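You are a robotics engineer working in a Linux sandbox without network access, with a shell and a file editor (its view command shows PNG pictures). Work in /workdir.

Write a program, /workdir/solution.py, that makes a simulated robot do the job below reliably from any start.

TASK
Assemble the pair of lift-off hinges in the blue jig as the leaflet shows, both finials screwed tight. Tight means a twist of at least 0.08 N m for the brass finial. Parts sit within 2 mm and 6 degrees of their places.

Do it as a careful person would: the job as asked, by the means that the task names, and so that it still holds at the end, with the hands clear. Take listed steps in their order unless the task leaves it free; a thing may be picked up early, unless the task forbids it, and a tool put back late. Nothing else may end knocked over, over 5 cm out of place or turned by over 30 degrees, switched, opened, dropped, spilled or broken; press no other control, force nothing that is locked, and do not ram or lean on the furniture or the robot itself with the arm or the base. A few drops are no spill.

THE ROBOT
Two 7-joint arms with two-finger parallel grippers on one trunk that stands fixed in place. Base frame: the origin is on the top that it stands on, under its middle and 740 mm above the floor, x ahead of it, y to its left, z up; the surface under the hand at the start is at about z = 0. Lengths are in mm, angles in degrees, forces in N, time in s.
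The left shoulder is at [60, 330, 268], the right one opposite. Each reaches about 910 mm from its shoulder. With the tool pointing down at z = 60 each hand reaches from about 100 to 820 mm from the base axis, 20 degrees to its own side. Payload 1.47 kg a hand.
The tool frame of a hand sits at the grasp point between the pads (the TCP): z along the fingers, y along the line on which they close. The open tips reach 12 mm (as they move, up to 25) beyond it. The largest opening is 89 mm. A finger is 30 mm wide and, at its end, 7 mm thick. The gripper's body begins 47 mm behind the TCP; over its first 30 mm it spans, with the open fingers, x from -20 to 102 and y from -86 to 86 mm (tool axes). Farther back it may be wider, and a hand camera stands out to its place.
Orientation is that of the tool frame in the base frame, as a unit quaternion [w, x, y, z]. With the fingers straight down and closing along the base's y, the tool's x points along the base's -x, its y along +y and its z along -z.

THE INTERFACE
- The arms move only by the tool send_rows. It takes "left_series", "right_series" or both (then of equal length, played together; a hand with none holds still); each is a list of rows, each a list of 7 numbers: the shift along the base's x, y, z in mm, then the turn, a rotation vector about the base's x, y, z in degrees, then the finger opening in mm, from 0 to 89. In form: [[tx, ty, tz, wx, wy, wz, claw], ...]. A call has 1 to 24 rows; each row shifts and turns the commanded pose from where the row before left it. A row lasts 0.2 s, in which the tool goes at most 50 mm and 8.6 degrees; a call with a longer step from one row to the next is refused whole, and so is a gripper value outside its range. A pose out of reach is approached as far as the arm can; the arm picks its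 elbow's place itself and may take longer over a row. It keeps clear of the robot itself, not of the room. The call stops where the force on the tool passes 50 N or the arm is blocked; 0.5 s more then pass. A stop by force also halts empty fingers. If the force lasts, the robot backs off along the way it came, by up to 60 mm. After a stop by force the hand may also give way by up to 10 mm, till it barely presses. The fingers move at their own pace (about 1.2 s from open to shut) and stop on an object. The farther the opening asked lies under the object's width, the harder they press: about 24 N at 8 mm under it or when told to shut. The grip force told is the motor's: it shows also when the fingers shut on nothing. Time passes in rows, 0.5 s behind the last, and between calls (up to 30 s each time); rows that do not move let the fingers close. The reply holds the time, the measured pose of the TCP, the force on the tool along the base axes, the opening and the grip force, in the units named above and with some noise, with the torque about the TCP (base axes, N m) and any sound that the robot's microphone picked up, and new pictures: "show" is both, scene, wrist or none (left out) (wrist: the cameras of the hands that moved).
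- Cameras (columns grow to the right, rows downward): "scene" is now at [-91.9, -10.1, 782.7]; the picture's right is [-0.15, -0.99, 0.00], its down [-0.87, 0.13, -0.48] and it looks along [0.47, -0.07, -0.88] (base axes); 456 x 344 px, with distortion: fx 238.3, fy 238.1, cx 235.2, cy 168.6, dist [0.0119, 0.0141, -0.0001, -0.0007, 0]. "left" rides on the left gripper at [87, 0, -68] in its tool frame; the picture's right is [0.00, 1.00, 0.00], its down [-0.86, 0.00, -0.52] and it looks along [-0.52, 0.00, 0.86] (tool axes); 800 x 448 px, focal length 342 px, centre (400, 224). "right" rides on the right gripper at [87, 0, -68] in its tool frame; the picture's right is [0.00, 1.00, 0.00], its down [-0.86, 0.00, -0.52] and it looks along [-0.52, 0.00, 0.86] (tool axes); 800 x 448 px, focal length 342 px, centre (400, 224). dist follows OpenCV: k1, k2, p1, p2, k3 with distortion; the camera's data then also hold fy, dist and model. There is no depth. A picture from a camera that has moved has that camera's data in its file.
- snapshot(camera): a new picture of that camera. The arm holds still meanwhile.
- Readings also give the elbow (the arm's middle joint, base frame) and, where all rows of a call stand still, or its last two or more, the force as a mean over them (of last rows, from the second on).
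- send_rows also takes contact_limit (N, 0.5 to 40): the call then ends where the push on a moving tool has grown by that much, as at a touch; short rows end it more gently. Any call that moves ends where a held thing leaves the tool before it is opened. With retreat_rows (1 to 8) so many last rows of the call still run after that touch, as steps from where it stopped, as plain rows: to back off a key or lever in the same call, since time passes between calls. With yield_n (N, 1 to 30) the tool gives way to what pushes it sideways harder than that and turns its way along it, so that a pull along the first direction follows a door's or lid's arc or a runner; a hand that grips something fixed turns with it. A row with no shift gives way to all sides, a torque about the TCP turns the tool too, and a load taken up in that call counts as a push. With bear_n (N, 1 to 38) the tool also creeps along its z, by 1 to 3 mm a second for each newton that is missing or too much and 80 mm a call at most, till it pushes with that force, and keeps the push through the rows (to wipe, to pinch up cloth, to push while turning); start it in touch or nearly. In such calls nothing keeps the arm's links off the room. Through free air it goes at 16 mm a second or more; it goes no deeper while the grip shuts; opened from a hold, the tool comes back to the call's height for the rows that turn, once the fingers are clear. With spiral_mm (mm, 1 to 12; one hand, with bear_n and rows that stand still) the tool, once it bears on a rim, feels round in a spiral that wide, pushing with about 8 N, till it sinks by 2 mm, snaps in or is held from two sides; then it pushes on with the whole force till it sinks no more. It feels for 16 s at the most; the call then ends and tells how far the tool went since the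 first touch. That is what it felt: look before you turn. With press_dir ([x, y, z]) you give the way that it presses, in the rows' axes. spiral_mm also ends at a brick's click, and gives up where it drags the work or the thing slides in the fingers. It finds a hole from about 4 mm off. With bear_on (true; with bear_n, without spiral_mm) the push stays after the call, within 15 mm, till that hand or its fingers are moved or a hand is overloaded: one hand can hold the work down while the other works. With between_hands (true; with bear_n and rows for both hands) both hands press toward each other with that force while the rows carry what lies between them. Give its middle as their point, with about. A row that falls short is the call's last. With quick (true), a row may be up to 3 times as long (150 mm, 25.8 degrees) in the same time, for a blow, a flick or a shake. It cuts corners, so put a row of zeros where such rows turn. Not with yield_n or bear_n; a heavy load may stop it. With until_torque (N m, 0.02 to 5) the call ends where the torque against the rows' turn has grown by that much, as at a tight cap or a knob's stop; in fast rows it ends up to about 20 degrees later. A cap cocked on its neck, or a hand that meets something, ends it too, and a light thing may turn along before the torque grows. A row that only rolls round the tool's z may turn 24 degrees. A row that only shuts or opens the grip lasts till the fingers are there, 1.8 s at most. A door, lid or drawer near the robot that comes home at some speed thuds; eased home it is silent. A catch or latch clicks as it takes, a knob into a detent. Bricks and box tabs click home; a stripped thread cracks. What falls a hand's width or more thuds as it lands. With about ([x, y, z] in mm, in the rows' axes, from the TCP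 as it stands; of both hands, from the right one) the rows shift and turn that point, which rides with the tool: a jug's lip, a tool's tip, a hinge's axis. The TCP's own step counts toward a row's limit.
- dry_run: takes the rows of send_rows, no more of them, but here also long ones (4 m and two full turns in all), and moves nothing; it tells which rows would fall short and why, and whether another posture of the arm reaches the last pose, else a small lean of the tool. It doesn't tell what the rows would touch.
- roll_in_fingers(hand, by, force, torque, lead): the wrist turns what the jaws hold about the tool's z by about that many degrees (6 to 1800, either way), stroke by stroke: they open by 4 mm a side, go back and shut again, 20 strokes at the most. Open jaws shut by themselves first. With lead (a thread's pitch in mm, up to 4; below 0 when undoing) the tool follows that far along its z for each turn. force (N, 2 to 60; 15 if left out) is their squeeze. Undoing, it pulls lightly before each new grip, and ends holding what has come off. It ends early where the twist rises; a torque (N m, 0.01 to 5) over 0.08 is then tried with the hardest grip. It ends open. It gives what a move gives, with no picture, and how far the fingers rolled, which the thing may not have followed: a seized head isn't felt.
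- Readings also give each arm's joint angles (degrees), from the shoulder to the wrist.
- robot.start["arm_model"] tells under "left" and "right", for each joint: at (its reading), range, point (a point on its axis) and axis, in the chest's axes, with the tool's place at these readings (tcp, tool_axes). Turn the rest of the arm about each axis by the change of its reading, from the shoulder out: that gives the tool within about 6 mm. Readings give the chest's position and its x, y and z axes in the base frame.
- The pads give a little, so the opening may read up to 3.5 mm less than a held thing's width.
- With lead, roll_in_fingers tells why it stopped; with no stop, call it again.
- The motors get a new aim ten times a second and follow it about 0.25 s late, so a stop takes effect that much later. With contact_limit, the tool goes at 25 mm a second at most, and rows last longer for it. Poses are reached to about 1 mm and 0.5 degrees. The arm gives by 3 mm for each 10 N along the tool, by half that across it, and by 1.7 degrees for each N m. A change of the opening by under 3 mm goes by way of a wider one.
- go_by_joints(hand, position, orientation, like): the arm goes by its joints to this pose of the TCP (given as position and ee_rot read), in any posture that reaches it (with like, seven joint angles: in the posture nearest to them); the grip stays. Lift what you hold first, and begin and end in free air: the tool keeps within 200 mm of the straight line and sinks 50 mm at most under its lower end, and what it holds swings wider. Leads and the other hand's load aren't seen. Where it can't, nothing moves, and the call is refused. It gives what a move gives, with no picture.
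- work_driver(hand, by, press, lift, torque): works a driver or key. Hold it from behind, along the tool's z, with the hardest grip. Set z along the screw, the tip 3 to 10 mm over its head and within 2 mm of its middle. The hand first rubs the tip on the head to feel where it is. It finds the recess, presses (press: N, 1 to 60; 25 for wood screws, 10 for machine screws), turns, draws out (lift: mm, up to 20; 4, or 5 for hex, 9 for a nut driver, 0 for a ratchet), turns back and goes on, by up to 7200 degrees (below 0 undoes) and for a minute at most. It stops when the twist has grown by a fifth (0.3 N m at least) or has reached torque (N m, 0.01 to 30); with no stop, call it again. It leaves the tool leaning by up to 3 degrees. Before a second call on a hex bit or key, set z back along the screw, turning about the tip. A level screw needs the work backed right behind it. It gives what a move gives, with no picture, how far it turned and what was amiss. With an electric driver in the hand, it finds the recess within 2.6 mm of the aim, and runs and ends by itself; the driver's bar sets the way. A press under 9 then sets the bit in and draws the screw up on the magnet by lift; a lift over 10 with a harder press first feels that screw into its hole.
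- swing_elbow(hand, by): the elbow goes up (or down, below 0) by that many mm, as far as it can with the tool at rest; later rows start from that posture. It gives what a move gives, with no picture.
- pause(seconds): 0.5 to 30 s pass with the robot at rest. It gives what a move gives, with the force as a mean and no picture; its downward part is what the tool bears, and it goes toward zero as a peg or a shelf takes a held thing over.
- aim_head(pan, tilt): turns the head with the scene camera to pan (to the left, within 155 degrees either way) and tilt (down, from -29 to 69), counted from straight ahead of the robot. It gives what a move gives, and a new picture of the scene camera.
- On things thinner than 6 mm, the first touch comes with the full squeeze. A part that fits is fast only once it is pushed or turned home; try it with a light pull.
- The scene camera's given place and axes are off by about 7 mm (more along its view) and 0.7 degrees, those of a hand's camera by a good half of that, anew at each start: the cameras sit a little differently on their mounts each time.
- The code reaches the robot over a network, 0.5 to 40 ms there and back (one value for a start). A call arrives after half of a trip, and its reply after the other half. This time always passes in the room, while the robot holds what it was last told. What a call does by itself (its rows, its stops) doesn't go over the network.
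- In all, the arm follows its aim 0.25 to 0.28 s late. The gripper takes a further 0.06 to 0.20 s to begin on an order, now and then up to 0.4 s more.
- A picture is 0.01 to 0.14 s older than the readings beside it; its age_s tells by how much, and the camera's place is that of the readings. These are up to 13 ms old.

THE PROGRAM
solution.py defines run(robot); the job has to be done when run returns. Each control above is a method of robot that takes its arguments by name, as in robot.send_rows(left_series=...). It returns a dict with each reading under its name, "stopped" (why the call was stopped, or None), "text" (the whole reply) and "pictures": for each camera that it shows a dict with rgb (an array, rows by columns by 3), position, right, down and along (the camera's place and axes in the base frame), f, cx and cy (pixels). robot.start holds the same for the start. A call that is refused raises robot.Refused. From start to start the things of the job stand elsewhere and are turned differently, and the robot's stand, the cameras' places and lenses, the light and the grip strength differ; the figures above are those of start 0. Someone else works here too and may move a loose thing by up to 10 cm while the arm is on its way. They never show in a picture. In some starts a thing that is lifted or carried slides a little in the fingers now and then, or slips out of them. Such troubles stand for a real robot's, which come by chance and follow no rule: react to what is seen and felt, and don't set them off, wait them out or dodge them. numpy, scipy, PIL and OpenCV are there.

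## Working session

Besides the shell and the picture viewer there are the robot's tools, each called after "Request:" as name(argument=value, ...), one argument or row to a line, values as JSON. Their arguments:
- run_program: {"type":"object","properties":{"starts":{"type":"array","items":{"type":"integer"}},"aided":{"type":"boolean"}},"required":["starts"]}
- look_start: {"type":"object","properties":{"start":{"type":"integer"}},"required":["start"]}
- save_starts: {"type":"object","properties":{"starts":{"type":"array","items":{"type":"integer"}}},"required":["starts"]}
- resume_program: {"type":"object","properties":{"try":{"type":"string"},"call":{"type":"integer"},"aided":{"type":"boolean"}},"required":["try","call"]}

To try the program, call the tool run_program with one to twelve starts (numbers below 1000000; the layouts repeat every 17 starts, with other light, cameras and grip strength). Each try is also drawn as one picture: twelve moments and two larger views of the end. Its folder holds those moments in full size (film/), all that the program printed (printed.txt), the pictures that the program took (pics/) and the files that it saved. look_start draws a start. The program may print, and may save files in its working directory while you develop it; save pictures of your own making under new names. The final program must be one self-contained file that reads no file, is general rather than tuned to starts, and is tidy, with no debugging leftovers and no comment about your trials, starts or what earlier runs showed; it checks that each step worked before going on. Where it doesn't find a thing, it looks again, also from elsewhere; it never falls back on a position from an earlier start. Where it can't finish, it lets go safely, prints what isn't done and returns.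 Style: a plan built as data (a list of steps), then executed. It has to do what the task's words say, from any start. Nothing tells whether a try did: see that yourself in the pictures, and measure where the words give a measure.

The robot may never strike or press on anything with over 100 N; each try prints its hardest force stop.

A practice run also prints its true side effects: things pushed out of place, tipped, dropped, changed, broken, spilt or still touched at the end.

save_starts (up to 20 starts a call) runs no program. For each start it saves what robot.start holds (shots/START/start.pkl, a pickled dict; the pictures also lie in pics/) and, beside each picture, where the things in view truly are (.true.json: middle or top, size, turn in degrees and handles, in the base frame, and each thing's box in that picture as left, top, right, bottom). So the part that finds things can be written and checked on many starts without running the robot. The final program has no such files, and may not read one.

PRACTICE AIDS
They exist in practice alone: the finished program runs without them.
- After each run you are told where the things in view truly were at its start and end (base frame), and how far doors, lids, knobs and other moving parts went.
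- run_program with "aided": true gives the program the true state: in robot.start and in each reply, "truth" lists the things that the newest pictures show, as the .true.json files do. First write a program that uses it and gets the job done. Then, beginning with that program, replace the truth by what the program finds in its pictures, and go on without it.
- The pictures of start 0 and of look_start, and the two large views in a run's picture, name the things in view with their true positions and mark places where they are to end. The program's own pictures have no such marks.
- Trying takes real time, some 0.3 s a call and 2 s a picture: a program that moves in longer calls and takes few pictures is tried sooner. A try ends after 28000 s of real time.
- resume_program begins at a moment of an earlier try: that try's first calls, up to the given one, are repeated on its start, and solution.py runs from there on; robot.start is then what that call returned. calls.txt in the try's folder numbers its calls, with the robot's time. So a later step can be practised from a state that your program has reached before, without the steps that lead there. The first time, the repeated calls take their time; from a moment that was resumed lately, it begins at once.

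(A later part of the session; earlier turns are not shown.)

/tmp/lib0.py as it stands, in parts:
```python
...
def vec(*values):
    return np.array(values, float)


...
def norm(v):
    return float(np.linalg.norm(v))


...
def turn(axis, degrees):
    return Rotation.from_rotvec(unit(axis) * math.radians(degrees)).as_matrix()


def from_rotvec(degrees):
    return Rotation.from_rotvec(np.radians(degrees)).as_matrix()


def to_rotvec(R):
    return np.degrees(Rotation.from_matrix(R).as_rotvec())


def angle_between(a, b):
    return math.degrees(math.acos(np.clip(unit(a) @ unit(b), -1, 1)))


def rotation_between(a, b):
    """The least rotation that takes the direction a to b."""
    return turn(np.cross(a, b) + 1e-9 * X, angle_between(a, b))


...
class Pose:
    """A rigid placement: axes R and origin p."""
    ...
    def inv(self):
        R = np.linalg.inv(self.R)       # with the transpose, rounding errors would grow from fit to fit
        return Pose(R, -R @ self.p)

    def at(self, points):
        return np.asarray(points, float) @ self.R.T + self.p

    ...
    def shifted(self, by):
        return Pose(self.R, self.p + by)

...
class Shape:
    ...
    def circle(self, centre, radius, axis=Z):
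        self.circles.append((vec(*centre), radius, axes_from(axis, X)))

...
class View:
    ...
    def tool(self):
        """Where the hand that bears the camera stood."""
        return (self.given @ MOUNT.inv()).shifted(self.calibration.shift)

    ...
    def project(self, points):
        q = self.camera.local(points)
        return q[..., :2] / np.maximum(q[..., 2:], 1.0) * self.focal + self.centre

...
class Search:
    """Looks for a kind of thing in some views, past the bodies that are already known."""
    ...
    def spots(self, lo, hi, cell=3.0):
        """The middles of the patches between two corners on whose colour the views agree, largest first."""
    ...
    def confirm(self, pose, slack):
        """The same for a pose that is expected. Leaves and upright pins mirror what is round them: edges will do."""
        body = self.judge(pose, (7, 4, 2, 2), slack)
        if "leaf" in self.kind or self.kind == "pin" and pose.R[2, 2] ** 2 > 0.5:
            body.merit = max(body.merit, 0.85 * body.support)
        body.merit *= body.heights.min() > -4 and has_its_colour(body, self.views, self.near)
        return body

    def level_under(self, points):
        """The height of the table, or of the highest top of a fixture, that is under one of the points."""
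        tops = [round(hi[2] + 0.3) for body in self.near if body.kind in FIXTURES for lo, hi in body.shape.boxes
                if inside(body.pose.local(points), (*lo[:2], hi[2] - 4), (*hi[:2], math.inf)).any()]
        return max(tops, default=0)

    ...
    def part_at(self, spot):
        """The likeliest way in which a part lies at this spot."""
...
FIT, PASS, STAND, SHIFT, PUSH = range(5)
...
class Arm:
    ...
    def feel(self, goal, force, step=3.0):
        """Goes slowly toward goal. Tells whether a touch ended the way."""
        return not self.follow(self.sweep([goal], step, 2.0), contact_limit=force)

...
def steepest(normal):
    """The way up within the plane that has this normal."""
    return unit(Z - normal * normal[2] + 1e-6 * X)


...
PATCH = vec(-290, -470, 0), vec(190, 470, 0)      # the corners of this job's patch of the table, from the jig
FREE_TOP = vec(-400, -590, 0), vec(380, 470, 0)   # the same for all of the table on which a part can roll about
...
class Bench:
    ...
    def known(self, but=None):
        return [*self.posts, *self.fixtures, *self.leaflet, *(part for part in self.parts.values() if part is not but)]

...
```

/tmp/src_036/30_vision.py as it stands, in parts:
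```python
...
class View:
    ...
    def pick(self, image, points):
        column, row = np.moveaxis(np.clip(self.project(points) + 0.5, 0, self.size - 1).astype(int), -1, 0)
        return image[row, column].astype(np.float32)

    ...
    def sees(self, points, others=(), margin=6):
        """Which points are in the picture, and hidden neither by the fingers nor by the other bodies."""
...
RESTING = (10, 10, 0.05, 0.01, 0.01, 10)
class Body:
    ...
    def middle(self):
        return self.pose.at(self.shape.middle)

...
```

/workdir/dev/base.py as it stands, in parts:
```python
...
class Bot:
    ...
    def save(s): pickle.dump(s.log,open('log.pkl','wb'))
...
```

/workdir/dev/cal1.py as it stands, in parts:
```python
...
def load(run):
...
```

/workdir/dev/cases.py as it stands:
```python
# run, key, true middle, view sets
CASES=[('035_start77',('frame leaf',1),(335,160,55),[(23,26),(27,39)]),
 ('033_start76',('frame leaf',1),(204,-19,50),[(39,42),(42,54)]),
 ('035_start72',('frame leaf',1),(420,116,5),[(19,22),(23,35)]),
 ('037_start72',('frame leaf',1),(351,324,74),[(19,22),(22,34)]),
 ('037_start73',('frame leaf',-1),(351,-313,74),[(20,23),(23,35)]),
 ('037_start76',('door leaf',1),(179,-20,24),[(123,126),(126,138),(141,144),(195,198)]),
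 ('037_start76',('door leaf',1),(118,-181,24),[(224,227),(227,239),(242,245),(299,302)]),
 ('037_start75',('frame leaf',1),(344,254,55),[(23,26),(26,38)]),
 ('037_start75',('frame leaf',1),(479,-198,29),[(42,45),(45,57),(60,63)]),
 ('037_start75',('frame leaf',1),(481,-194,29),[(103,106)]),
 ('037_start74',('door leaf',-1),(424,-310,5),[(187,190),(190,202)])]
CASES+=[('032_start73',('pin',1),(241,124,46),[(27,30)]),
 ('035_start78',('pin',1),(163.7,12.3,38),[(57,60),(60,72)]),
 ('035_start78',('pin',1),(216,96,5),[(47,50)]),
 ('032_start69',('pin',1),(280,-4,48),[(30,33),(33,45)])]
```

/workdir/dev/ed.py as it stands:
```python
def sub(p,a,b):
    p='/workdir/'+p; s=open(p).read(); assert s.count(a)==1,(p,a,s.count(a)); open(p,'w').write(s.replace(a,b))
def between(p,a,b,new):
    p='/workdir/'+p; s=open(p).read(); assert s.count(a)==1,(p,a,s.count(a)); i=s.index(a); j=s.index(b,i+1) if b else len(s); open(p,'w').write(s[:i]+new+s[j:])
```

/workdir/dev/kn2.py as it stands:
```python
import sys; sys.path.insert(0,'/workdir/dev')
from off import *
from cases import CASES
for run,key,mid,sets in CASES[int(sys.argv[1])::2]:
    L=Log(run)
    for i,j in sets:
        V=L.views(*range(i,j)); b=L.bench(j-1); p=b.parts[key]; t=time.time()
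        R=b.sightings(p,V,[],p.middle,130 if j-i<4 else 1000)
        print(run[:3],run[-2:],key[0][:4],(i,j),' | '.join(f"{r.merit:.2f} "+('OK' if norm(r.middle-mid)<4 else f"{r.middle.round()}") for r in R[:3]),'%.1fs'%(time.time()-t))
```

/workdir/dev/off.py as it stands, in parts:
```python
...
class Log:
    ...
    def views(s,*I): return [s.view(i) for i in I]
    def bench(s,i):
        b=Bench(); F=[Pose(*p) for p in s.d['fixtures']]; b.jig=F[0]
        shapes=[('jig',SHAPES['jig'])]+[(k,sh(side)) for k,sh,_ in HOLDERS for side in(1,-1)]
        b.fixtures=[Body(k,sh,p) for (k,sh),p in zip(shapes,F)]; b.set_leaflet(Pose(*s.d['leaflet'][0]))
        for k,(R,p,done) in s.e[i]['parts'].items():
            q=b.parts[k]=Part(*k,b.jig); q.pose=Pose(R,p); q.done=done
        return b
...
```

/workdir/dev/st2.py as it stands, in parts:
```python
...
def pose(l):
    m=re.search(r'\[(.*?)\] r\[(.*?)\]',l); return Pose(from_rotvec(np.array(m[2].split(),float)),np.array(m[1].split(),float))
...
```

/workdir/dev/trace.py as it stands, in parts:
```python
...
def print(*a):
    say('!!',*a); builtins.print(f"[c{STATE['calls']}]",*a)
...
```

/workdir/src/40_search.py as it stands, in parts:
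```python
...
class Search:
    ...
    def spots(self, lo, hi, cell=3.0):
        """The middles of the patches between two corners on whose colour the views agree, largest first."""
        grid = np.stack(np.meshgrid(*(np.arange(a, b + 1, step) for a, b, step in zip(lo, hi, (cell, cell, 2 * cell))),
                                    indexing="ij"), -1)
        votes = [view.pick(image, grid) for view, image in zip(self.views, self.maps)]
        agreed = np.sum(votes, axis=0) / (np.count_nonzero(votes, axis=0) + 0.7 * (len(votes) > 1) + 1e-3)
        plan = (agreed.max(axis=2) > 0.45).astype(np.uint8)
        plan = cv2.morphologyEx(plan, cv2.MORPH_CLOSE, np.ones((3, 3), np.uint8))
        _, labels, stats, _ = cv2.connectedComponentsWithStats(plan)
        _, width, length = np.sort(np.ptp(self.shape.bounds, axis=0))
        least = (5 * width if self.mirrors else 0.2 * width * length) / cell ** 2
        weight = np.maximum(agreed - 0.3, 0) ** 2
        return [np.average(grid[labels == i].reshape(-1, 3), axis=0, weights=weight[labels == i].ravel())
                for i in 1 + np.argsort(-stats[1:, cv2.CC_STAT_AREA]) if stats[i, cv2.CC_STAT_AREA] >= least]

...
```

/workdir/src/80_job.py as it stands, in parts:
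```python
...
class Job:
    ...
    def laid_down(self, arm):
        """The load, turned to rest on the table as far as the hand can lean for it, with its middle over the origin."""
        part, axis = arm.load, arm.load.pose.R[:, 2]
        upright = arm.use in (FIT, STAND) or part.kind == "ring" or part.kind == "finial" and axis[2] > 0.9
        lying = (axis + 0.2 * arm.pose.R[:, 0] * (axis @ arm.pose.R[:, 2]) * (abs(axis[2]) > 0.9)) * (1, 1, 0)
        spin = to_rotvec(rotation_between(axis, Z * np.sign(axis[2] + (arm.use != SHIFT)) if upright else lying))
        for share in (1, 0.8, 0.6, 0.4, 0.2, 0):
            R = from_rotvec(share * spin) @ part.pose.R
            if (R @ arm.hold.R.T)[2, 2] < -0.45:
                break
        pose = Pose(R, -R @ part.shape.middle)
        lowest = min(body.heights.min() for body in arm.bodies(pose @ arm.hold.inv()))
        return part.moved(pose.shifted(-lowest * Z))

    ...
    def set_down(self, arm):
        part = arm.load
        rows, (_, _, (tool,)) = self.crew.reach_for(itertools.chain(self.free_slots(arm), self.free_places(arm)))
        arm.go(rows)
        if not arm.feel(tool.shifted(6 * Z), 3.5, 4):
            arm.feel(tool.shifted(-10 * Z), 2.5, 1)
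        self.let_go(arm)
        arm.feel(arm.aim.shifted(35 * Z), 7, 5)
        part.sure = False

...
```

```bash
cd /workdir && export OMP_NUM_THREADS=1 OPENBLAS_NUM_THREADS=1 && python3 - <<'E'
import sys; sys.path.insert(0,'/workdir/dev')
from ed import *
between('src/80_job.py','''        part, axis = arm.load, arm.load.pose.R[:, 2]
''','''        for share in (1, 0.8''','''        part, (_, normal, axis) = arm.load, arm.load.pose.R.T
        if arm.use in (FIT, STAND) or part.kind == "ring" or part.kind == "finial" and axis[2] > 0.9:
            righting = rotation_between(axis, Z * np.sign(axis[2] + (arm.use != SHIFT)))
        elif "leaf" in part.kind and abs(normal[2]) < 0.9:
            righting = rotation_between(normal, Z * math.copysign(1, normal[2]))
        else:
            aslant = 0.2 * arm.pose.R[:, 0] * (axis @ arm.pose.R[:, 2]) * (abs(axis[2]) > 0.9)
            righting = rotation_between(axis, (axis + aslant) * (1, 1, 0))
''')
sub('src/80_job.py','R = from_rotvec(share * spin) @ part.pose.R','R = from_rotvec(share * to_rotvec(righting)) @ part.pose.R')
sub('src/80_job.py','arm.feel(arm.aim.shifted(35 * Z), 7, 5)','arm.feel(arm.aim.shifted(35 * steepest(tool.R[:, 1])), 7, 5)')
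sub('src/40_search.py','least = (5 * width if','least = (3 * width if')
E
sed -n '/def laid_down/,/def free_places/p' src/80_job.py; sh dev/mk.sh; (python3 dev/kn2.py 0 > /tmp/a0 2>&1 & python3 dev/kn2.py 1 > /tmp/a1 2>&1; wait); cat /tmp/a0 /tmp/a1
```

```text
    def laid_down(self, arm):
        """The load, turned to rest on the table as far as the hand can lean for it, with its middle over the origin."""
        part, (_, normal, axis) = arm.load, arm.load.pose.R.T
        if arm.use in (FIT, STAND) or part.kind == "ring" or part.kind == "finial" and axis[2] > 0.9:
            righting = rotation_between(axis, Z * np.sign(axis[2] + (arm.use != SHIFT)))
        elif "leaf" in part.kind and abs(normal[2]) < 0.9:
            righting = rotation_between(normal, Z * math.copysign(1, normal[2]))
        else:
            aslant = 0.2 * arm.pose.R[:, 0] * (axis @ arm.pose.R[:, 2]) * (abs(axis[2]) > 0.9)
            righting = rotation_between(axis, (axis + aslant) * (1, 1, 0))
        for share in (1, 0.8, 0.6, 0.4, 0.2, 0):
            R = from_rotvec(share * to_rotvec(righting)) @ part.pose.R
            if (R @ arm.hold.R.T)[2, 2] < -0.45:
                break
        pose = Pose(R, -R @ part.shape.middle)
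        lowest = min(body.heights.min() for body in arm.bodies(pose @ arm.hold.inv()))
        return part.moved(pose.shifted(-lowest * Z))

    def free_places(self, arm):
035 77 fram (23, 26) 0.68 OK | 0.24 [333. 153.  70.] 5.9s
035 77 fram (27, 39) 0.78 OK 6.9s
035 72 fram (19, 22) 0.64 OK | 0.08 [303.  66. -38.] 2.7s
035 72 fram (23, 35) 0.75 OK | 0.15 [302. 167. -38.] | 0.00 [286.  -7. -20.] 9.1s
037 73 fram (20, 23) 0.26 [ 307. -242.   33.] | 0.21 [ 347. -246.   24.] | 0.18 [ 347. -417.   73.] 8.7s
037 73 fram (23, 35) 0.47 [ 351. -314.   66.] | 0.08 [374. 411.  79.] | 0.03 [301. -64.  21.] 10.2s
037 76 door (224, 227) 0.77 OK 2.9s
037 76 door (227, 239) 0.74 OK | 0.16 [ 321. -168.   26.] | 0.11 [304. -33.  47.] 14.3s
037 76 door (242, 245) 0.76 OK | 0.16 [  14. -318.   26.] | 0.11 [ 155. -153.   31.] 5.5s
037 76 door (299, 302) 0.75 OK | 0.11 [  -5. -263.   69.] 2.5s
037 75 fram (42, 45) 0.57 OK 2.7s
037 75 fram (45, 57) 0.26 OK | 0.17 [ 469. -197.   48.] | 0.11 [425. -81. 146.] 13.9s
037 75 fram (60, 63) 0.60 OK 2.7s
037 74 door (187, 190) 0.28 [ 375. -323.   67.] | 0.27 [ 376. -314.    8.] | 0.17 [ 317. -100.   99.] 7.2s
037 74 door (190, 202) 0.58 [ 411. -303.    9.] | 0.07 [ 176. -567.   49.] | 0.06 [ 327. -249.   28.] 12.9s
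035 78 pin (57, 60) 0.32 [270. 143.  39.] | 0.18 [ 256. -111.   37.] | 0.16 [39. 82. 72.] 3.6s
035 78 pin (60, 72) 0.25 [  4. 298.  37.] | 0.12 [  33. -140.  150.] | 0.11 [ 342. -407.  108.] 7.1s
032 69 pin (30, 33) 0.56 [184. 198.  47.] | 0.17 [301. 116.  53.] | 0.17 [252. 112.  32.] 1.6s
032 69 pin (33, 45) 0.47 [-12. 309.  28.] | 0.24 [  -9. -314.   37.] | 0.13 [253. 425.  72.] 4.3s
033 76 fram (39, 42) 0.70 OK | 0.14 [364.  66.  35.] | 0.12 [232. 103.  51.] 6.6s
033 76 fram (42, 54) 0.66 OK | 0.24 [ 311. -163.   36.] | 0.14 [431. -61.  68.] 11.6s
037 72 fram (19, 22) 0.64 OK | 0.45 [381. 371.  57.] | 0.02 [187. 410. -11.] 4.9s
037 72 fram (22, 34) 0.64 OK | 0.27 [ 26. 140. 106.] | 0.19 [349. 293.  73.] 11.0s
037 76 door (123, 126) 0.76 OK | 0.32 [230. -38.  27.] | 0.16 [298. -85.  58.] 2.6s
037 76 door (126, 138) 0.69 OK | 0.14 [ 312. -162.   33.] | 0.09 [277. -53.  38.] 14.9s
037 76 door (141, 144) 0.74 OK 1.2s
037 76 door (195, 198) 0.75 OK | 0.09 [249.   1.  23.] 3.4s
037 75 fram (23, 26) 0.60 OK | 0.23 [343. 249.  60.] | 0.12 [324.  26.   9.] 11.8s
037 75 fram (26, 38) 0.70 OK | 0.17 [280.  89.   8.] 5.5s
037 75 fram (103, 106) 0.52 OK 3.3s
032 73 pin (27, 30) 0.14 [291. 218. 106.] | 0.13 [151. 175. 108.] | 0.13 [309.  64.  49.] 4.6s
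035 78 pin (47, 50) 0.71 OK | 0.22 [311.  73.  14.] | 0.21 [339.  68.   4.] 2.1s
```

```bash
cd /workdir && export OMP_NUM_THREADS=1 OPENBLAS_NUM_THREADS=1 && cat > /tmp/t1.py <<'E'
import sys; sys.path.insert(0,'/workdir/dev')
from off import *
from cases import CASES
for run,key,mid,sets in CASES:
    if key[0]!='pin': continue
    L=Log(run)
    for i,j in sets:
        V=L.views(*range(i,j)); b=L.bench(j-1); p=b.parts[key]; known=b.known(p)
        reach=130 if j-i<4 else 1000
        corners = b.jig.p + (PATCH if reach > 300 else FREE_TOP)
        lo, hi = np.clip(p.middle - reach, *corners), np.clip(p.middle + reach, *corners)
        print(run,(i,j),'true',mid,'believed',p.middle.round(), 'seen by',[int(v.sees(vec(*mid)[None])[0]) for v in V])
        for bottom, top in ((3, 51), (57, 123)):
            S=Search('pin',V,known).spots((*lo[:2], bottom), (*hi[:2], top))
            print('  ',len(S),[ (k,s.round().tolist()) for k,s in enumerate(S) if norm((s-mid)[:2])<12])
        top=vec(*mid)+(0,0,38)
        s=Search('pin',V,known,top); r=s.part_at(top); print('   from top',round(r.merit,2),r.middle.round(), ' confirm',round(s.confirm(Pose(None,vec(*mid)-(0,0,38)),RESTING).merit,2), 'votes',[float(v.pick(m,top[None])[0].round(1)) for v,m in zip(s.views,s.maps)])
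E
python3 /tmp/t1.py; sed -n '/^def tint/,/^def fit/p;' src/30_vision.py | head -5; sed -n '/class View/,$p' src/30_vision.py
```

```text
032_start73 (27, 30) true (241, 124, 46) believed [244. 127.  10.] seen by [1, 1, 1]
   5 []
   13 [(11, [238.0, 121.0, 75.0])]
   from top 0.07 [234. 122. 101.]  confirm 0.18 votes [-0.6000000238418579, -1.0, 1.0]
035_start78 (57, 60) true (163.7, 12.3, 38) believed [157.   7.  35.] seen by [1, 1, 1]
   6 []
   11 [(9, [160.0, 4.0, 68.0])]
   from top 0.06 [161.   6.  86.]  confirm 0.18 votes [0.6000000238418579, -1.0, -1.0]
035_start78 (60, 72) true (163.7, 12.3, 38) believed [157.   7.  35.] seen by [0, 0, 0, 1, 1, 0, 0, 0, 0, 1, 1, 0]
   10 []
   10 [(9, [160.0, 5.0, 68.0])]
   from top 0.07 [161.   6.  80.]  confirm 0.33 votes [-1.0, 1.0, -1.0, 1.0]
035_start78 (47, 50) true (216, 96, 5) believed [224. 185.  10.] seen by [1, 0, 1]
   4 [(0, [210.0, 91.0, 16.0])]
   21 [(16, [222.0, 105.0, 78.0])]
   from top 0.43 [198.  88.  35.]  confirm 0.0 votes [-1.0, 0.0]
032_start69 (30, 33) true (280, -4, 48) believed [195. 175.  46.] seen by [1, 0, 0]
   5 []
   3 []
   from top 0.04 [260. -18.  60.]  confirm 0.0 votes [-1.0]
032_start69 (33, 45) true (280, -4, 48) believed [280.  45.  59.] seen by [0, 0, 0, 1, 1, 0, 0, 1, 1, 1, 1, 1]
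   15 []
   12 []
   from top 0.09 [283. -38.  47.]  confirm 0.0 votes [-1.0, -1.0, -1.0, -1.0, -1.0]
def tint(body, views, screens, colour):
    """How well the part of a body's surface that is in sight fits a colour, from -1 to 1."""
    points, areas = body.pose.at(body.shape.skin[0]), body.shape.skin[1] @ body.pose.R.T
    total, size = 0.0, 1e-4
    for view in views:
class View:
    """One picture with its camera."""

    def __init__(self, picture, calibration, opening=None):
        self.rgb = np.asarray(picture["rgb"])
        axes = np.column_stack([picture["right"], picture["down"], picture["along"]])
        self.given = Pose(Rotation.from_matrix(axes).as_matrix(), picture["position"])
        self.focal = vec(picture["f"], picture.get("fy", picture["f"]))
        self.centre = vec(picture["cx"], picture["cy"]) - 0.5
        self.size = vec(*self.rgb.shape[1::-1])
        self.calibration = calibration
        self.opening = opening

    @property
    def camera(self):
        return self.given.nudged(self.calibration.mount).shifted(self.calibration.shift)

    @property
    def tool(self):
        """Where the hand that bears the camera stood."""
        return (self.given @ MOUNT.inv()).shifted(self.calibration.shift)

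    def features(self):
        """Brightness and two colour differences, in which edges are sought."""
        tone = (self.rgb.astype(np.float32) / 255 + 0.01) ** 0.6
        red, green, blue = tone[..., 0], tone[..., 1], tone[..., 2]
        return np.dstack([cv2.GaussianBlur(tone.mean(axis=2), (0, 0), 0.6),
                          cv2.GaussianBlur(red - blue, (0, 0), 1.0) * 0.6,
                          cv2.GaussianBlur(green - (red + blue) / 2, (0, 0), 1.0) * 0.6])

    def patches(self, level):
        """For each patch of 4 x 4 pixels, the point behind it at this height."""
        return self.on_level(np.stack(np.meshgrid(*(np.arange(1.5, size, 4) for size in self.size)), -1), level)

    def uncovered(self, bodies, level=0.0):
        points = self.patches(level)
        return self.sees(points.reshape(-1, 3), bodies, 0).reshape(points.shape[:2])

    def colours(self):
        """For each colour, how well each pixel fits it, from -1 to 1. The table top serves as white balance."""
        red, green, blue = np.moveaxis(np.log(cv2.GaussianBlur(self.rgb.astype(np.float32), (0, 0), 0.8) + 4), -1, 0)
        tones, floor = np.dstack([blue - red, green - (red + blue) / 2, green]), self.patches(0)
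        table = (np.abs(floor[..., 0] - 275) < 145) & (np.abs(floor[..., 1]) < 600) & self.uncovered([])
        cool, yellow, light = np.moveaxis(tones - np.median(tones[2::4, 2::4][table | ~table.any()], axis=0), -1, 0)
        grey = np.minimum((cool - 0.18) / 0.07, (0.7 - cool) / 0.1)
        warm_or_bright = np.maximum((-cool - 0.15) / 0.15, (light - 0.7) / 0.2)
        fits = {"steel": np.minimum(grey, (light + 0.5) / 0.2), "paper": np.minimum(grey + 0.5, (light - 0.3) / 0.1),
                "brass": np.minimum((yellow - 0.16) / 0.06, warm_or_bright), "blue": (cool - 0.8) / 0.15,
                "glare": (np.min([red, green, blue], axis=0) - 5.33) / 0.04}
        return {name: np.clip(values, -1, 1).astype(np.float16) for name, values in fits.items()}

    def evidence(self, colour, free):
        """The fit to a colour on the free patches, and 0 elsewhere. Glare speaks for steel, and against no colour."""
        free = cv2.erode(free.astype(np.uint8), np.ones((3, 3), np.uint8), borderValue=0)
        fits = np.maximum(self.colours[colour], np.minimum(self.colours["glare"], int(colour == "steel")))
        return fits * cv2.resize(free, self.rgb.shape[1::-1], interpolation=cv2.INTER_NEAREST)

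    def pick(self, image, points):
        column, row = np.moveaxis(np.clip(self.project(points) + 0.5, 0, self.size - 1).astype(int), -1, 0)
        return image[row, column].astype(np.float32)

    def project(self, points):
        q = self.camera.local(points)
        return q[..., :2] / np.maximum(q[..., 2:], 1.0) * self.focal + self.centre

    def rays(self, pixels):
        flat = (np.asarray(pixels, float) - self.centre) / self.focal
        return unit(np.concatenate([flat, np.ones(flat.shape[:-1] + (1,))], -1) @ self.camera.R.T)

    def on_level(self, pixels, z):
        """Where the rays through these pixels meet the height z."""
        rays, eye = self.rays(pixels), self.camera.p
        return eye + rays * ((z - eye[2]) / np.minimum(rays[..., 2:], -0.05))

    def sees(self, points, others=(), margin=6):
        """Which points are in the picture, and hidden neither by the fingers nor by the other bodies."""
        camera, pixels = self.camera, self.project(points)
        seen = (camera.local(points)[:, 2] > 25) & inside(pixels, margin, self.size - margin)
        screens = [(body.shape, body.pose, -0.2) for body in others]
        if self.opening is not None:
            screens.append((hand_shape(round(self.opening), False), self.tool, -0.3))
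        for shape, pose, swell in screens:
            if seen.any():
                seen[seen] = ~shape.hides(pose.local(points[seen]), pose.local(camera.p), swell)
        return seen

    def find_edges(self, pixels, normals, reach):
        """For each pixel, the offset along its normal to the likeliest edge, and that edge's contrast."""
        steps = np.arange(-reach - 1, reach + 1.01, 0.5)
        profile = 0
        for aside in (-1.5, 0, 1.5):
            start = pixels + aside * normals[:, ::-1] * (-1, 1)
            at = (start[:, None] + steps[None, :, None] * normals[:, None]).astype(np.float32)
            profile = profile + cv2.remap(self.features, at[..., 0], at[..., 1], cv2.INTER_CUBIC,
                                          borderMode=cv2.BORDER_REPLICATE) / 3
        slope, steps = np.linalg.norm(profile[:, 2:] - profile[:, :-2], axis=2), steps[1:-1]
        inner = slope[:, 1:-1]
        peaks = (inner > slope[:, :-2]) & (inner >= slope[:, 2:])
        merit = peaks * np.sqrt(inner) * np.exp(-0.5 * (steps[1:-1] / (0.6 * reach)) ** 2)
        best, row = merit.argmax(axis=1) + 1, np.arange(len(pixels))
        before, peak, after = slope[row, best - 1], slope[row, best], slope[row, best + 1]
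        found = merit.max(axis=1) > 0
        offset = steps[best] + 0.25 * (before - after) / np.minimum(before - 2 * peak + after, -1e-9)
        return offset * found, peak * found


FREE = (20, 20, 20, 20, 20, 20)
FLAT = (10, 10, 0.01, 0.01, 0.01, 10)
RESTING = (10, 10, 0.05, 0.01, 0.01, 10)


class Body:
    """A shape at a place. A fit may move it by slack: three lengths and three angles in the axes of a pivot."""

    def __init__(self, kind, shape, pose, slack=FREE, pivot=None):
        self.kind, self.shape, self.pose, self.slack = kind, shape, pose, vec(*slack)
        self.pivot = pose.inv() @ (pivot or pose)
        self.support = 0.0       # the share of its visible outline that the last fit found edges for
        self.cover = 0.0         # how much of its colour the pictures show inside its silhouette
        self.merit = 0.0         # how well edges and colour together bear out its pose

    @property
    def middle(self):
        return self.pose.at(self.shape.middle)

    @property
    def heights(self):
        return self.pose.at(self.shape.probes)[:, 2]

    def gap(self, points):
        return self.shape.distance(self.pose.local(points))

    def moved(self, pose, slack=FREE, pivot=None):
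        return Body(self.kind, self.shape, pose, slack, pivot)

    def room(self, others, enough=15.0):
        """How far it stays from the nearest of the other bodies, up to enough."""
        least = enough
        for other in others:
            if other.gap(self.middle) - norm(np.ptp(self.shape.bounds, axis=0)) / 2 < least:
                for a, b in ((self, other), (other, self)):
                    points, (lo, hi) = (b.pose.inv() @ a.pose).at(a.shape.probes), b.shape.bounds
                    points = points[inside(points, lo - enough, hi + enough)]
                    least = min(least, b.shape.distance(points).min(initial=least))
        return least


def visible_outline(body, view, others, spacing):
    """The points of a body's outline that show in a view, their pixels, and the outline's normals there."""
    camera = view.camera
    points, tangents = body.shape.outline(body.pose.local(camera.p), spacing)
    points, tangents = body.pose.at(points), tangents @ body.pose.R.T
    pixels = view.project(points)
    along = view.project(points + 0.1 * tangents) - pixels
    across_view = np.linalg.norm(along, axis=1) * camera.local(points)[:, 2] > 0.02 * view.focal[0]
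    seen = across_view & view.sees(points, [body, *others])
    return points[seen], pixels[seen], unit(along[seen])[:, ::-1] * (1, -1)


def tint(body, views, screens, colour):
    """How well the part of a body's surface that is in sight fits a colour, from -1 to 1."""
    points, areas = body.pose.at(body.shape.skin[0]), body.shape.skin[1] @ body.pose.R.T
    total, size = 0.0, 1e-4
    for view in views:
        seen = np.maximum((areas * unit(view.camera.p - points)).sum(axis=1), 0) * view.sees(points, [body, *screens])
        total, size = total + view.pick(view.colours[colour], points) @ seen, size + seen.sum()
    return total / size


def has_its_colour(body, views, screens):
    """Tells a brass part from a steel one of the same outline, and an upright pin from a blue slot's edges."""
    if COLOURS[body.kind] == "brass":
        return tint(body, views, screens, "brass") > -0.95
    return body.kind != "pin" or body.pose.R[2, 2] ** 2 < 0.9 or tint(body, views, screens, "blue") < -0.7


def edge_weight(contrast):
    return (contrast / (contrast + 0.024)) ** 2


def drift(body, view, earlier):
    """How far, in pixels, the edges of a body have gone up or down between two pictures from the same place."""
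    _, pixels, normals = visible_outline(body, view, [], 0.7)
    level = np.abs(normals[:, 1]) > 0.6
    if level.sum() < 4:
        return math.inf
    offsets, contrasts = zip(*(picture.find_edges(pixels[level], normals[level], 5) for picture in (view, earlier)))
    contrast = np.min(contrasts, axis=0) + 1e-4
    return np.quantile(np.abs(np.subtract(*offsets)), 0.5, weights=edge_weight(contrast), method="inverted_cdf")


def response(points, gain, pivot):
    """How the edges at these points move for each length and angle in a pivot's axes; gain is that for a shift."""
    return np.c_[gain @ pivot.R, np.radians(np.cross(points - pivot.p, gain) @ pivot.R)]


def fit(bodies, views, reaches=(6, 4, 2, 2), others=(), calibrations=(), spacing=2.0, depth_slack=0.001):
    """Moves the bodies, and corrects the given calibrations, till outlines lie on the pictures' edges.

    With depth_slack, a body may look as large in each view as if it were that much nearer or farther.
    """
    slack = np.concatenate([body.slack for body in bodies] + [(3, 3, 6, 0.5, 0.5, 0.5)] * len(calibrations)
                           + [[depth_slack] * len(views)])
    size, stiffness = len(slack), 1 / slack ** 2
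    starts = [body.pose @ body.pivot for body in bodies]
    for reach in reaches:
        pivots = [body.pose @ body.pivot for body in bodies]
        rows, facts = [np.zeros((0, size))], [np.zeros((0, 4))]
        for (k, view), (i, body) in itertools.product(enumerate(views), enumerate(bodies)):
            screens = [other for other in (*bodies, *others) if other is not body]
            points, pixels, normals = visible_outline(body, view, screens, spacing)
            if len(points) < 4:
                continue
            offset, contrast = view.find_edges(pixels, normals, reach)
            camera, q = view.camera, view.camera.local(points)
            gain = (np.c_[normals, -(normals * q[:, :2]).sum(axis=1) / q[:, 2]] * view.focal[0] / q[:, 2:]) @ camera.R.T
            row = np.zeros((len(points), size))
            row[:, 6 * i:6 * i + 6] = response(points, gain, pivots[i])
            row[:, -1 - k] = gain @ unit(points.mean(axis=0) - camera.p)
            if view.calibration in calibrations:
                at = 6 * (len(bodies) + calibrations.index(view.calibration))
                row[:, at:at + 6] = -response(points, gain, camera)
            rows.append(row)
            facts.append(np.c_[offset, contrast, np.linalg.norm(gain, axis=1), np.full(len(row), i)])
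        rows, (offset, contrast, scale, owner) = np.vstack(rows), np.vstack(facts).T
        moved = np.concatenate([start.step_to(pivot) for start, pivot in zip(starts, pivots)]
                               + [calibration.mount for calibration in calibrations] + [np.zeros(len(views))])
        trust, step = edge_weight(contrast) * (contrast > 0.006), np.zeros(size)
        for softness in np.geomspace(0.6 * reach, 0.2 * reach, 8):
            weight = trust / (1 + ((offset - rows @ step) / softness) ** 2)
            normal = rows.T @ (rows * weight[:, None]) + np.diag(stiffness)
            step = np.linalg.solve(normal, rows.T @ (weight * offset) - stiffness * moved)
        for i, body in enumerate(bodies):
            body.pose = pivots[i].nudged(step[6 * i:6 * i + 6]) @ body.pivot.inv()
        for i, calibration in enumerate(calibrations, len(bodies)):
            calibration.mount = calibration.mount + step[6 * i:6 * i + 6]
    nearness = np.exp(-0.5 * (offset - rows @ step) ** 2 / (0.5 + (0.22 * scale) ** 2))
    hit = np.clip(contrast / 0.02 - 0.25, 0, 1) * nearness
    for i, body in enumerate(bodies):
        body.support = hit[owner == i].sum() / max((owner == i).sum(), 12)
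```

```bash
cd /workdir && export OMP_NUM_THREADS=1 OPENBLAS_NUM_THREADS=1 && cat dev/off.py | head -60; cat > /tmp/t2.py <<'E'
import sys; sys.path.insert(0,'/workdir/dev')
from off import *
ims=[]
for run,idx,mid in (('035_start78',(57,58,59),(163.7,12.3,38)),('032_start73',(27,28,29),(241,124,46)),('032_start69',(40,41,42),(280,-4,48))):
    L=Log(run)
    for v in L.views(*idx):
        c=v.project(vec(*mid)[None])[0]; im=np.pad(v.rgb,((150,150),(150,150),(0,0)))
        for z in (-38,38):
            q=v.project((vec(*mid)+(0,0,z))[None])[0]+150; cv2.circle(im,tuple(int(a) for a in q),2,(255,0,0),-1)
        x,y=(c+150).astype(int); ims.append(cv2.resize(im[y-100:y+100,x-130:x+130],None,fx=1.7,fy=1.7))
from PIL import Image
Image.fromarray(np.vstack([np.hstack(ims[i:i+3]) for i in (0,3,6)])).save('/tmp/m.png')
E
python3 /tmp/t2.py
```

```text
import os,sys,pickle,time,glob
os.system(f'cd /workdir; cat src/[1-9]*.py > /tmp/lib{os.getpid()}.tmp; mv /tmp/lib{os.getpid()}.tmp /tmp/lib0.py'); sys.path.insert(0,'/tmp'); sys.dont_write_bytecode=True
from lib0 import *
np.set_printoptions(suppress=True, precision=2, linewidth=200)
class Log:
    def __init__(s,run):
        s.d=pickle.load(open(f'/workdir/runs/{run}/log.pkl','rb')); s.cals={}; s.cache={}; s.e=s.d['views']
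    def view(s,i):
        if i not in s.cache:
            e=s.e[i]; c=s.cals.setdefault(e['cam'],Calibration()); c.shift=e['shift']; c.mount=e['mount']
            s.cache[i]=View(dict(e['pic'],rgb=cv2.imdecode(e['png'],1)),c,e['opening']); s.cache[i].index=i
        return s.cache[i]
    def views(s,*I): return [s.view(i) for i in I]
    def bench(s,i):
        b=Bench(); F=[Pose(*p) for p in s.d['fixtures']]; b.jig=F[0]
        shapes=[('jig',SHAPES['jig'])]+[(k,sh(side)) for k,sh,_ in HOLDERS for side in(1,-1)]
        b.fixtures=[Body(k,sh,p) for (k,sh),p in zip(shapes,F)]; b.set_leaflet(Pose(*s.d['leaflet'][0]))
        for k,(R,p,done) in s.e[i]['parts'].items():
            q=b.parts[k]=Part(*k,b.jig); q.pose=Pose(R,p); q.done=done
        return b
    def arms(s,i):
        return [(Pose(R,p),w,l and (l[0],l[1],Pose(l[2],l[3]),l[4])) for R,p,w,l in s.e[i]['arms']]
def B(b): return f"{b.kind} mid {b.middle.round(1)} tilt {angle_between(b.pose.R[:,2],Z):.1f} az {math.degrees(math.atan2(b.pose.R[1,2],b.pose.R[0,2])):.0f} sup {b.support:.2f} merit {b.merit:.2f}"
def P(p): return f"{np.round(p.p,1)} r{np.round(to_rotvec(p.R),1)}"
def draw(v,bodies,scale=1,im=None,col=(0,255,0),others=()):
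    if im is None: im=cv2.resize(np.ascontiguousarray((255*(v.rgb[...,::-1]/255.)**0.7).astype(np.uint8)),None,fx=scale,fy=scale,interpolation=cv2.INTER_CUBIC)
    for b in bodies:
        p,_=b.shape.outline(b.pose.local(v.camera.p),1.5); p=b.pose.at(p); p=p[v.sees(p,[*bodies,*others])]
        for q in (v.project(p)+.5)*scale: im[int(q[1]),int(q[0])]=col
    return im
def crop(v,bodies,size=160,scale=2,at=None,others=()):
    im=draw(v,bodies,scale,others=others); c=v.project(bodies[0].middle if at is None else at)*scale
    return cv2.getRectSubPix(im,(size*scale,size*scale),(float(int(c[0])),float(int(c[1]))))
def mosaic(ims,out='/tmp/m.png',cols=4):
    h=max(i.shape[0] for i in ims); w=max(i.shape[1] for i in ims); rows=-(-len(ims)//cols)
    o=np.zeros((rows*(h+2),cols*(w+2),3),np.uint8)
    for k,i in enumerate(ims): o[k//cols*(h+2):k//cols*(h+2)+i.shape[0],k%cols*(w+2):k%cols*(w+2)+i.shape[1]]=i
    cv2.imwrite(out,o)
def plan_view(bodies,centre,half=110,scale=3,extra=()):
    im=np.full((2*half*scale,2*half*scale,3),255,np.uint8)
    def px(p): return ((np.c_[centre[1]-p[:,1],centre[0]-p[:,0]]+half)*scale).astype(int)
    for b,col in [(b,None) for b in bodies]+list(extra):
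        sh=b.shape
        if col is None:
            for lo,hi in sh.boxes:
                c=b.pose.at([(x,y,z) for x in(lo[0],hi[0]) for y in(lo[1],hi[1]) for z in(lo[2],hi[2])]); g=int(max(230-c[:,2].max()*4,60))
                h=cv2.convexHull(px(c)); cv2.fillConvexPoly(im,h,(g,g,g)); cv2.polylines(im,[h],True,(0,0,0))
        if col is not None or sh.rods:
            p=b.pose.at(sh.probes); p=p[p[:,2]<(45 if b.kind=='hand' else 400)]
            for q in px(p): cv2.circle(im,tuple(map(int,q)),1,col or (0,0,0),-1)
    return im
```

View /tmp/m.png

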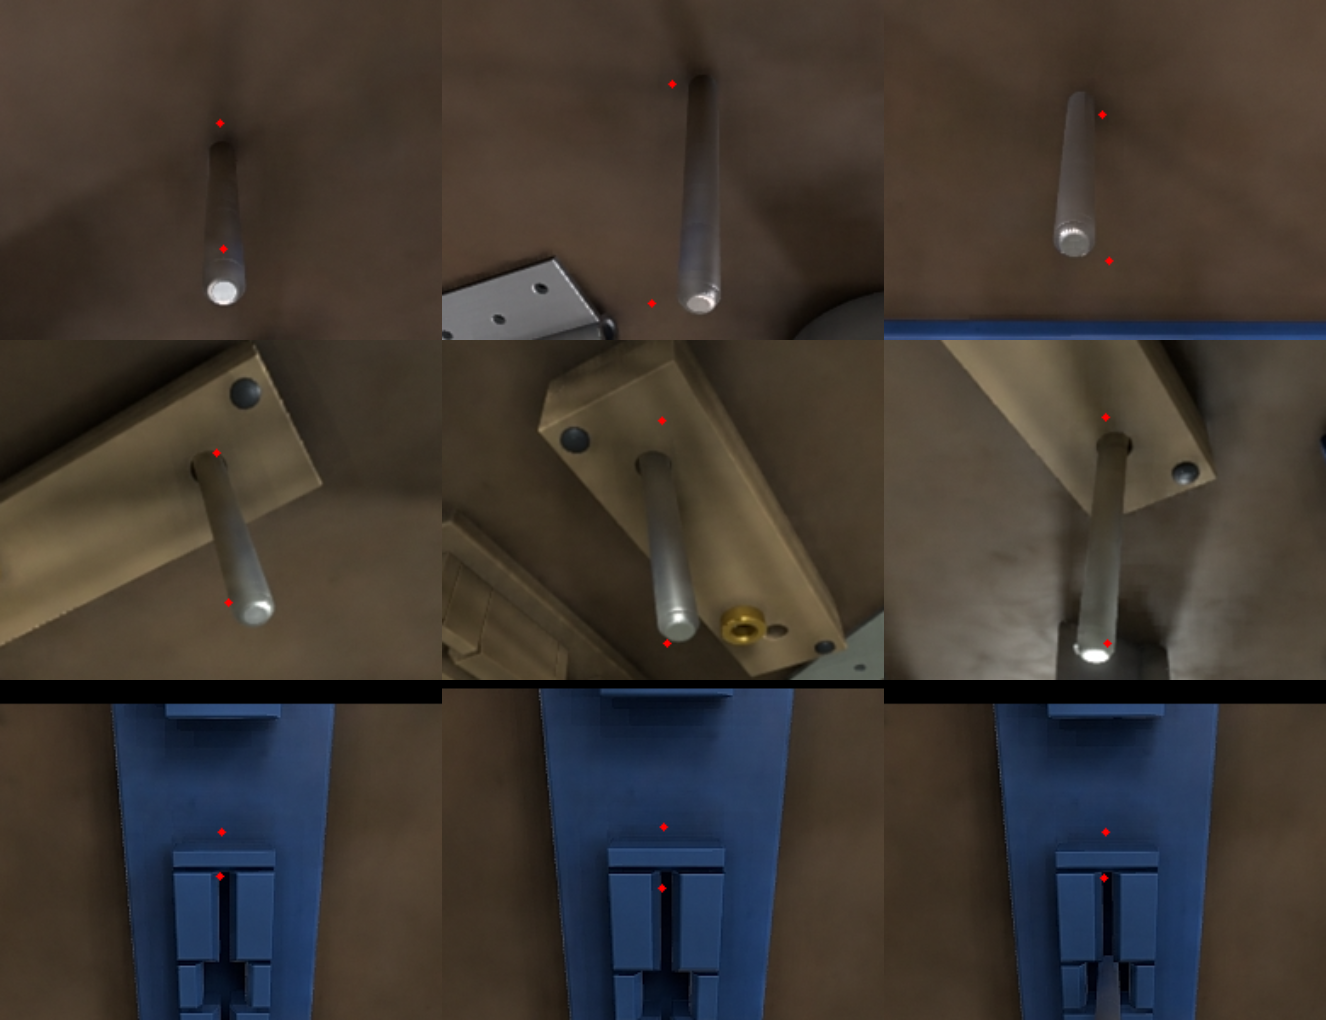

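```bash
cd /workdir && export OMP_NUM_THREADS=1 OPENBLAS_NUM_THREADS=1 && cat > /tmp/t1.py <<'E'
import sys; sys.path.insert(0,'/workdir/dev')
from off import *
from cases import CASES
for run,key,mid,sets in CASES:
    if key[0]!='pin': continue
    L=Log(run)
    for i,j in sets:
        V=L.views(*range(i,j)); b=L.bench(j-1); p=b.parts[key]; known=b.known(p)
        reach=130 if j-i<4 else 1000
        corners = b.jig.p + (PATCH if reach > 300 else FREE_TOP)
        lo, hi = np.clip(p.middle - reach, *corners), np.clip(p.middle + reach, *corners)
        S=Search('pin',V,known).spots((*lo[:2], 57), (*hi[:2], 123)); t=time.time(); R=[]
        for spot in S:
            s=Search('pin',V,known,spot)
            R.append(s.confirm(Pose(None,(*spot[:2],s.level_under(spot[None]))),RESTING))
        R.sort(key=lambda r:-r.merit)
        print(run,(i,j),mid,' | '.join(f'{r.merit:.2f} {r.middle.round()}' for r in R[:3]),'%.1fs'%(time.time()-t))
for run,key,mid,sets in CASES:
    if run not in('037_start72','037_start73'): continue
    L=Log(run)
    for i,j in sets:
        V=L.views(*range(i,j)); b=L.bench(j-1); p=b.parts[key]; known=b.known(p); R=[]
        for h,a in itertools.product((0,8,16,24),(0,6,-6)):
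            mid0=Pose(None,p.shape.middle)
            pose=(p.store@mid0@Pose(turn(Y,a))@mid0.inv()).shifted(h*Z); m=pose.at(p.shape.middle)
            r=Search(p.kind,V,known,m).confirm(pose,(1,1,1,.5,.5,1)); R.append((r.merit,h,a,r,norm(r.middle-m)))
        R.sort(key=lambda r:-r[0])
        print(run,(i,j),mid,' | '.join(f'{m:.2f} h{h} a{a} {r.middle.round()} t{angle_between(r.pose.R[:,2],Z):.0f} d{d:.0f}' for m,h,a,r,d in R[:4]))
E
python3 /tmp/t1.py; grep -h "frame" runs/037_start7[23]/*.txt | grep -i "mid\|true" | tail -4 | cut -c1-200
```

```text
032_start73 (27, 30) (241, 124, 46) 0.45 [167.  27.  38.] | 0.14 [368. 186.  75.] | 0.13 [238. 122.  62.] 2.5s
035_start78 (57, 60) (163.7, 12.3, 38) 0.60 [160.   5.  38.] | 0.07 [58. 76. 38.] | 0.07 [194. -69.  38.] 1.4s
035_start78 (60, 72) (163.7, 12.3, 38) 0.65 [160.   5.  38.] | 0.36 [ 10. 293.  38.] | 0.32 [  16. -293.   38.] 1.8s
035_start78 (47, 50) (216, 96, 5) 0.20 [302. 302.  46.] | 0.20 [271. 305.  38.] | 0.13 [287. 261.  75.] 3.7s
032_start69 (30, 33) (280, -4, 48) 0.53 [204. 156.  62.] | 0.09 [ 86. 202.  38.] | 0.00 [261.  79.  48.] 0.3s
032_start69 (33, 45) (280, -4, 48) 0.31 [208. 161.  62.] | 0.17 [  64. -238.   38.] | 0.12 [255. 378.  38.] 4.1s
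037_start72 (19, 22) (351, 324, 74) 0.32 h0 a6 [350. 322.  57.] t6 d3 | 0.22 h24 a0 [350. 319.  81.] t0 d1 | 0.22 h16 a6 [351. 320.  75.] t6 d1 | 0.20 h16 a0 [350. 319.  74.] t0 d1
037_start72 (22, 34) (351, 324, 74) 0.61 h16 a6 [351. 324.  73.] t6 d5 | 0.53 h24 a6 [350. 323.  77.] t5 d6 | 0.45 h0 a6 [350. 322.  59.] t6 d3 | 0.43 h24 a0 [350. 322.  79.] t2 d4
037_start73 (20, 23) (351, -313, 74) 0.32 h16 a6 [ 350. -310.   74.] t5 d2 | 0.32 h16 a0 [ 350. -310.   74.] t1 d1 | 0.30 h24 a0 [ 350. -309.   81.] t1 d1 | 0.29 h24 a6 [ 350. -311.   81.] t5 d2
037_start73 (23, 35) (351, -313, 74) 0.48 h8 a6 [ 351. -311.   65.] t6 d2 | 0.43 h16 a6 [ 350. -313.   73.] t6 d4 | 0.43 h0 a6 [ 351. -311.   58.] t6 d2 | 0.39 h24 a0 [ 350. -310.   80.] t0 d2
      spot [ 470. -641.  107.] [516, 515] frame leaf mid [ 473.2 -676.2   88.2] tilt 122.2 az -11 sup 0.15 merit 0.04
      spot [ -43. -641.   83.] [520, 518] frame leaf mid [   0.1 -685.9   83.4] tilt 86.8 az -68 sup 0.16 merit 0.05
      spot [  33. -402.   83.] [518] frame leaf mid [  21.1 -379.4   55.8] tilt 90.9 az 126 sup 0.25 merit 0.21
      judge [529, 532, 528, 530, 527] frame leaf mid [ 350.  -309.8   57.9] tilt 1.2 az -92 sup 0.43 merit 0.32 moved [ 0.  -0.8 -0.1]
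```

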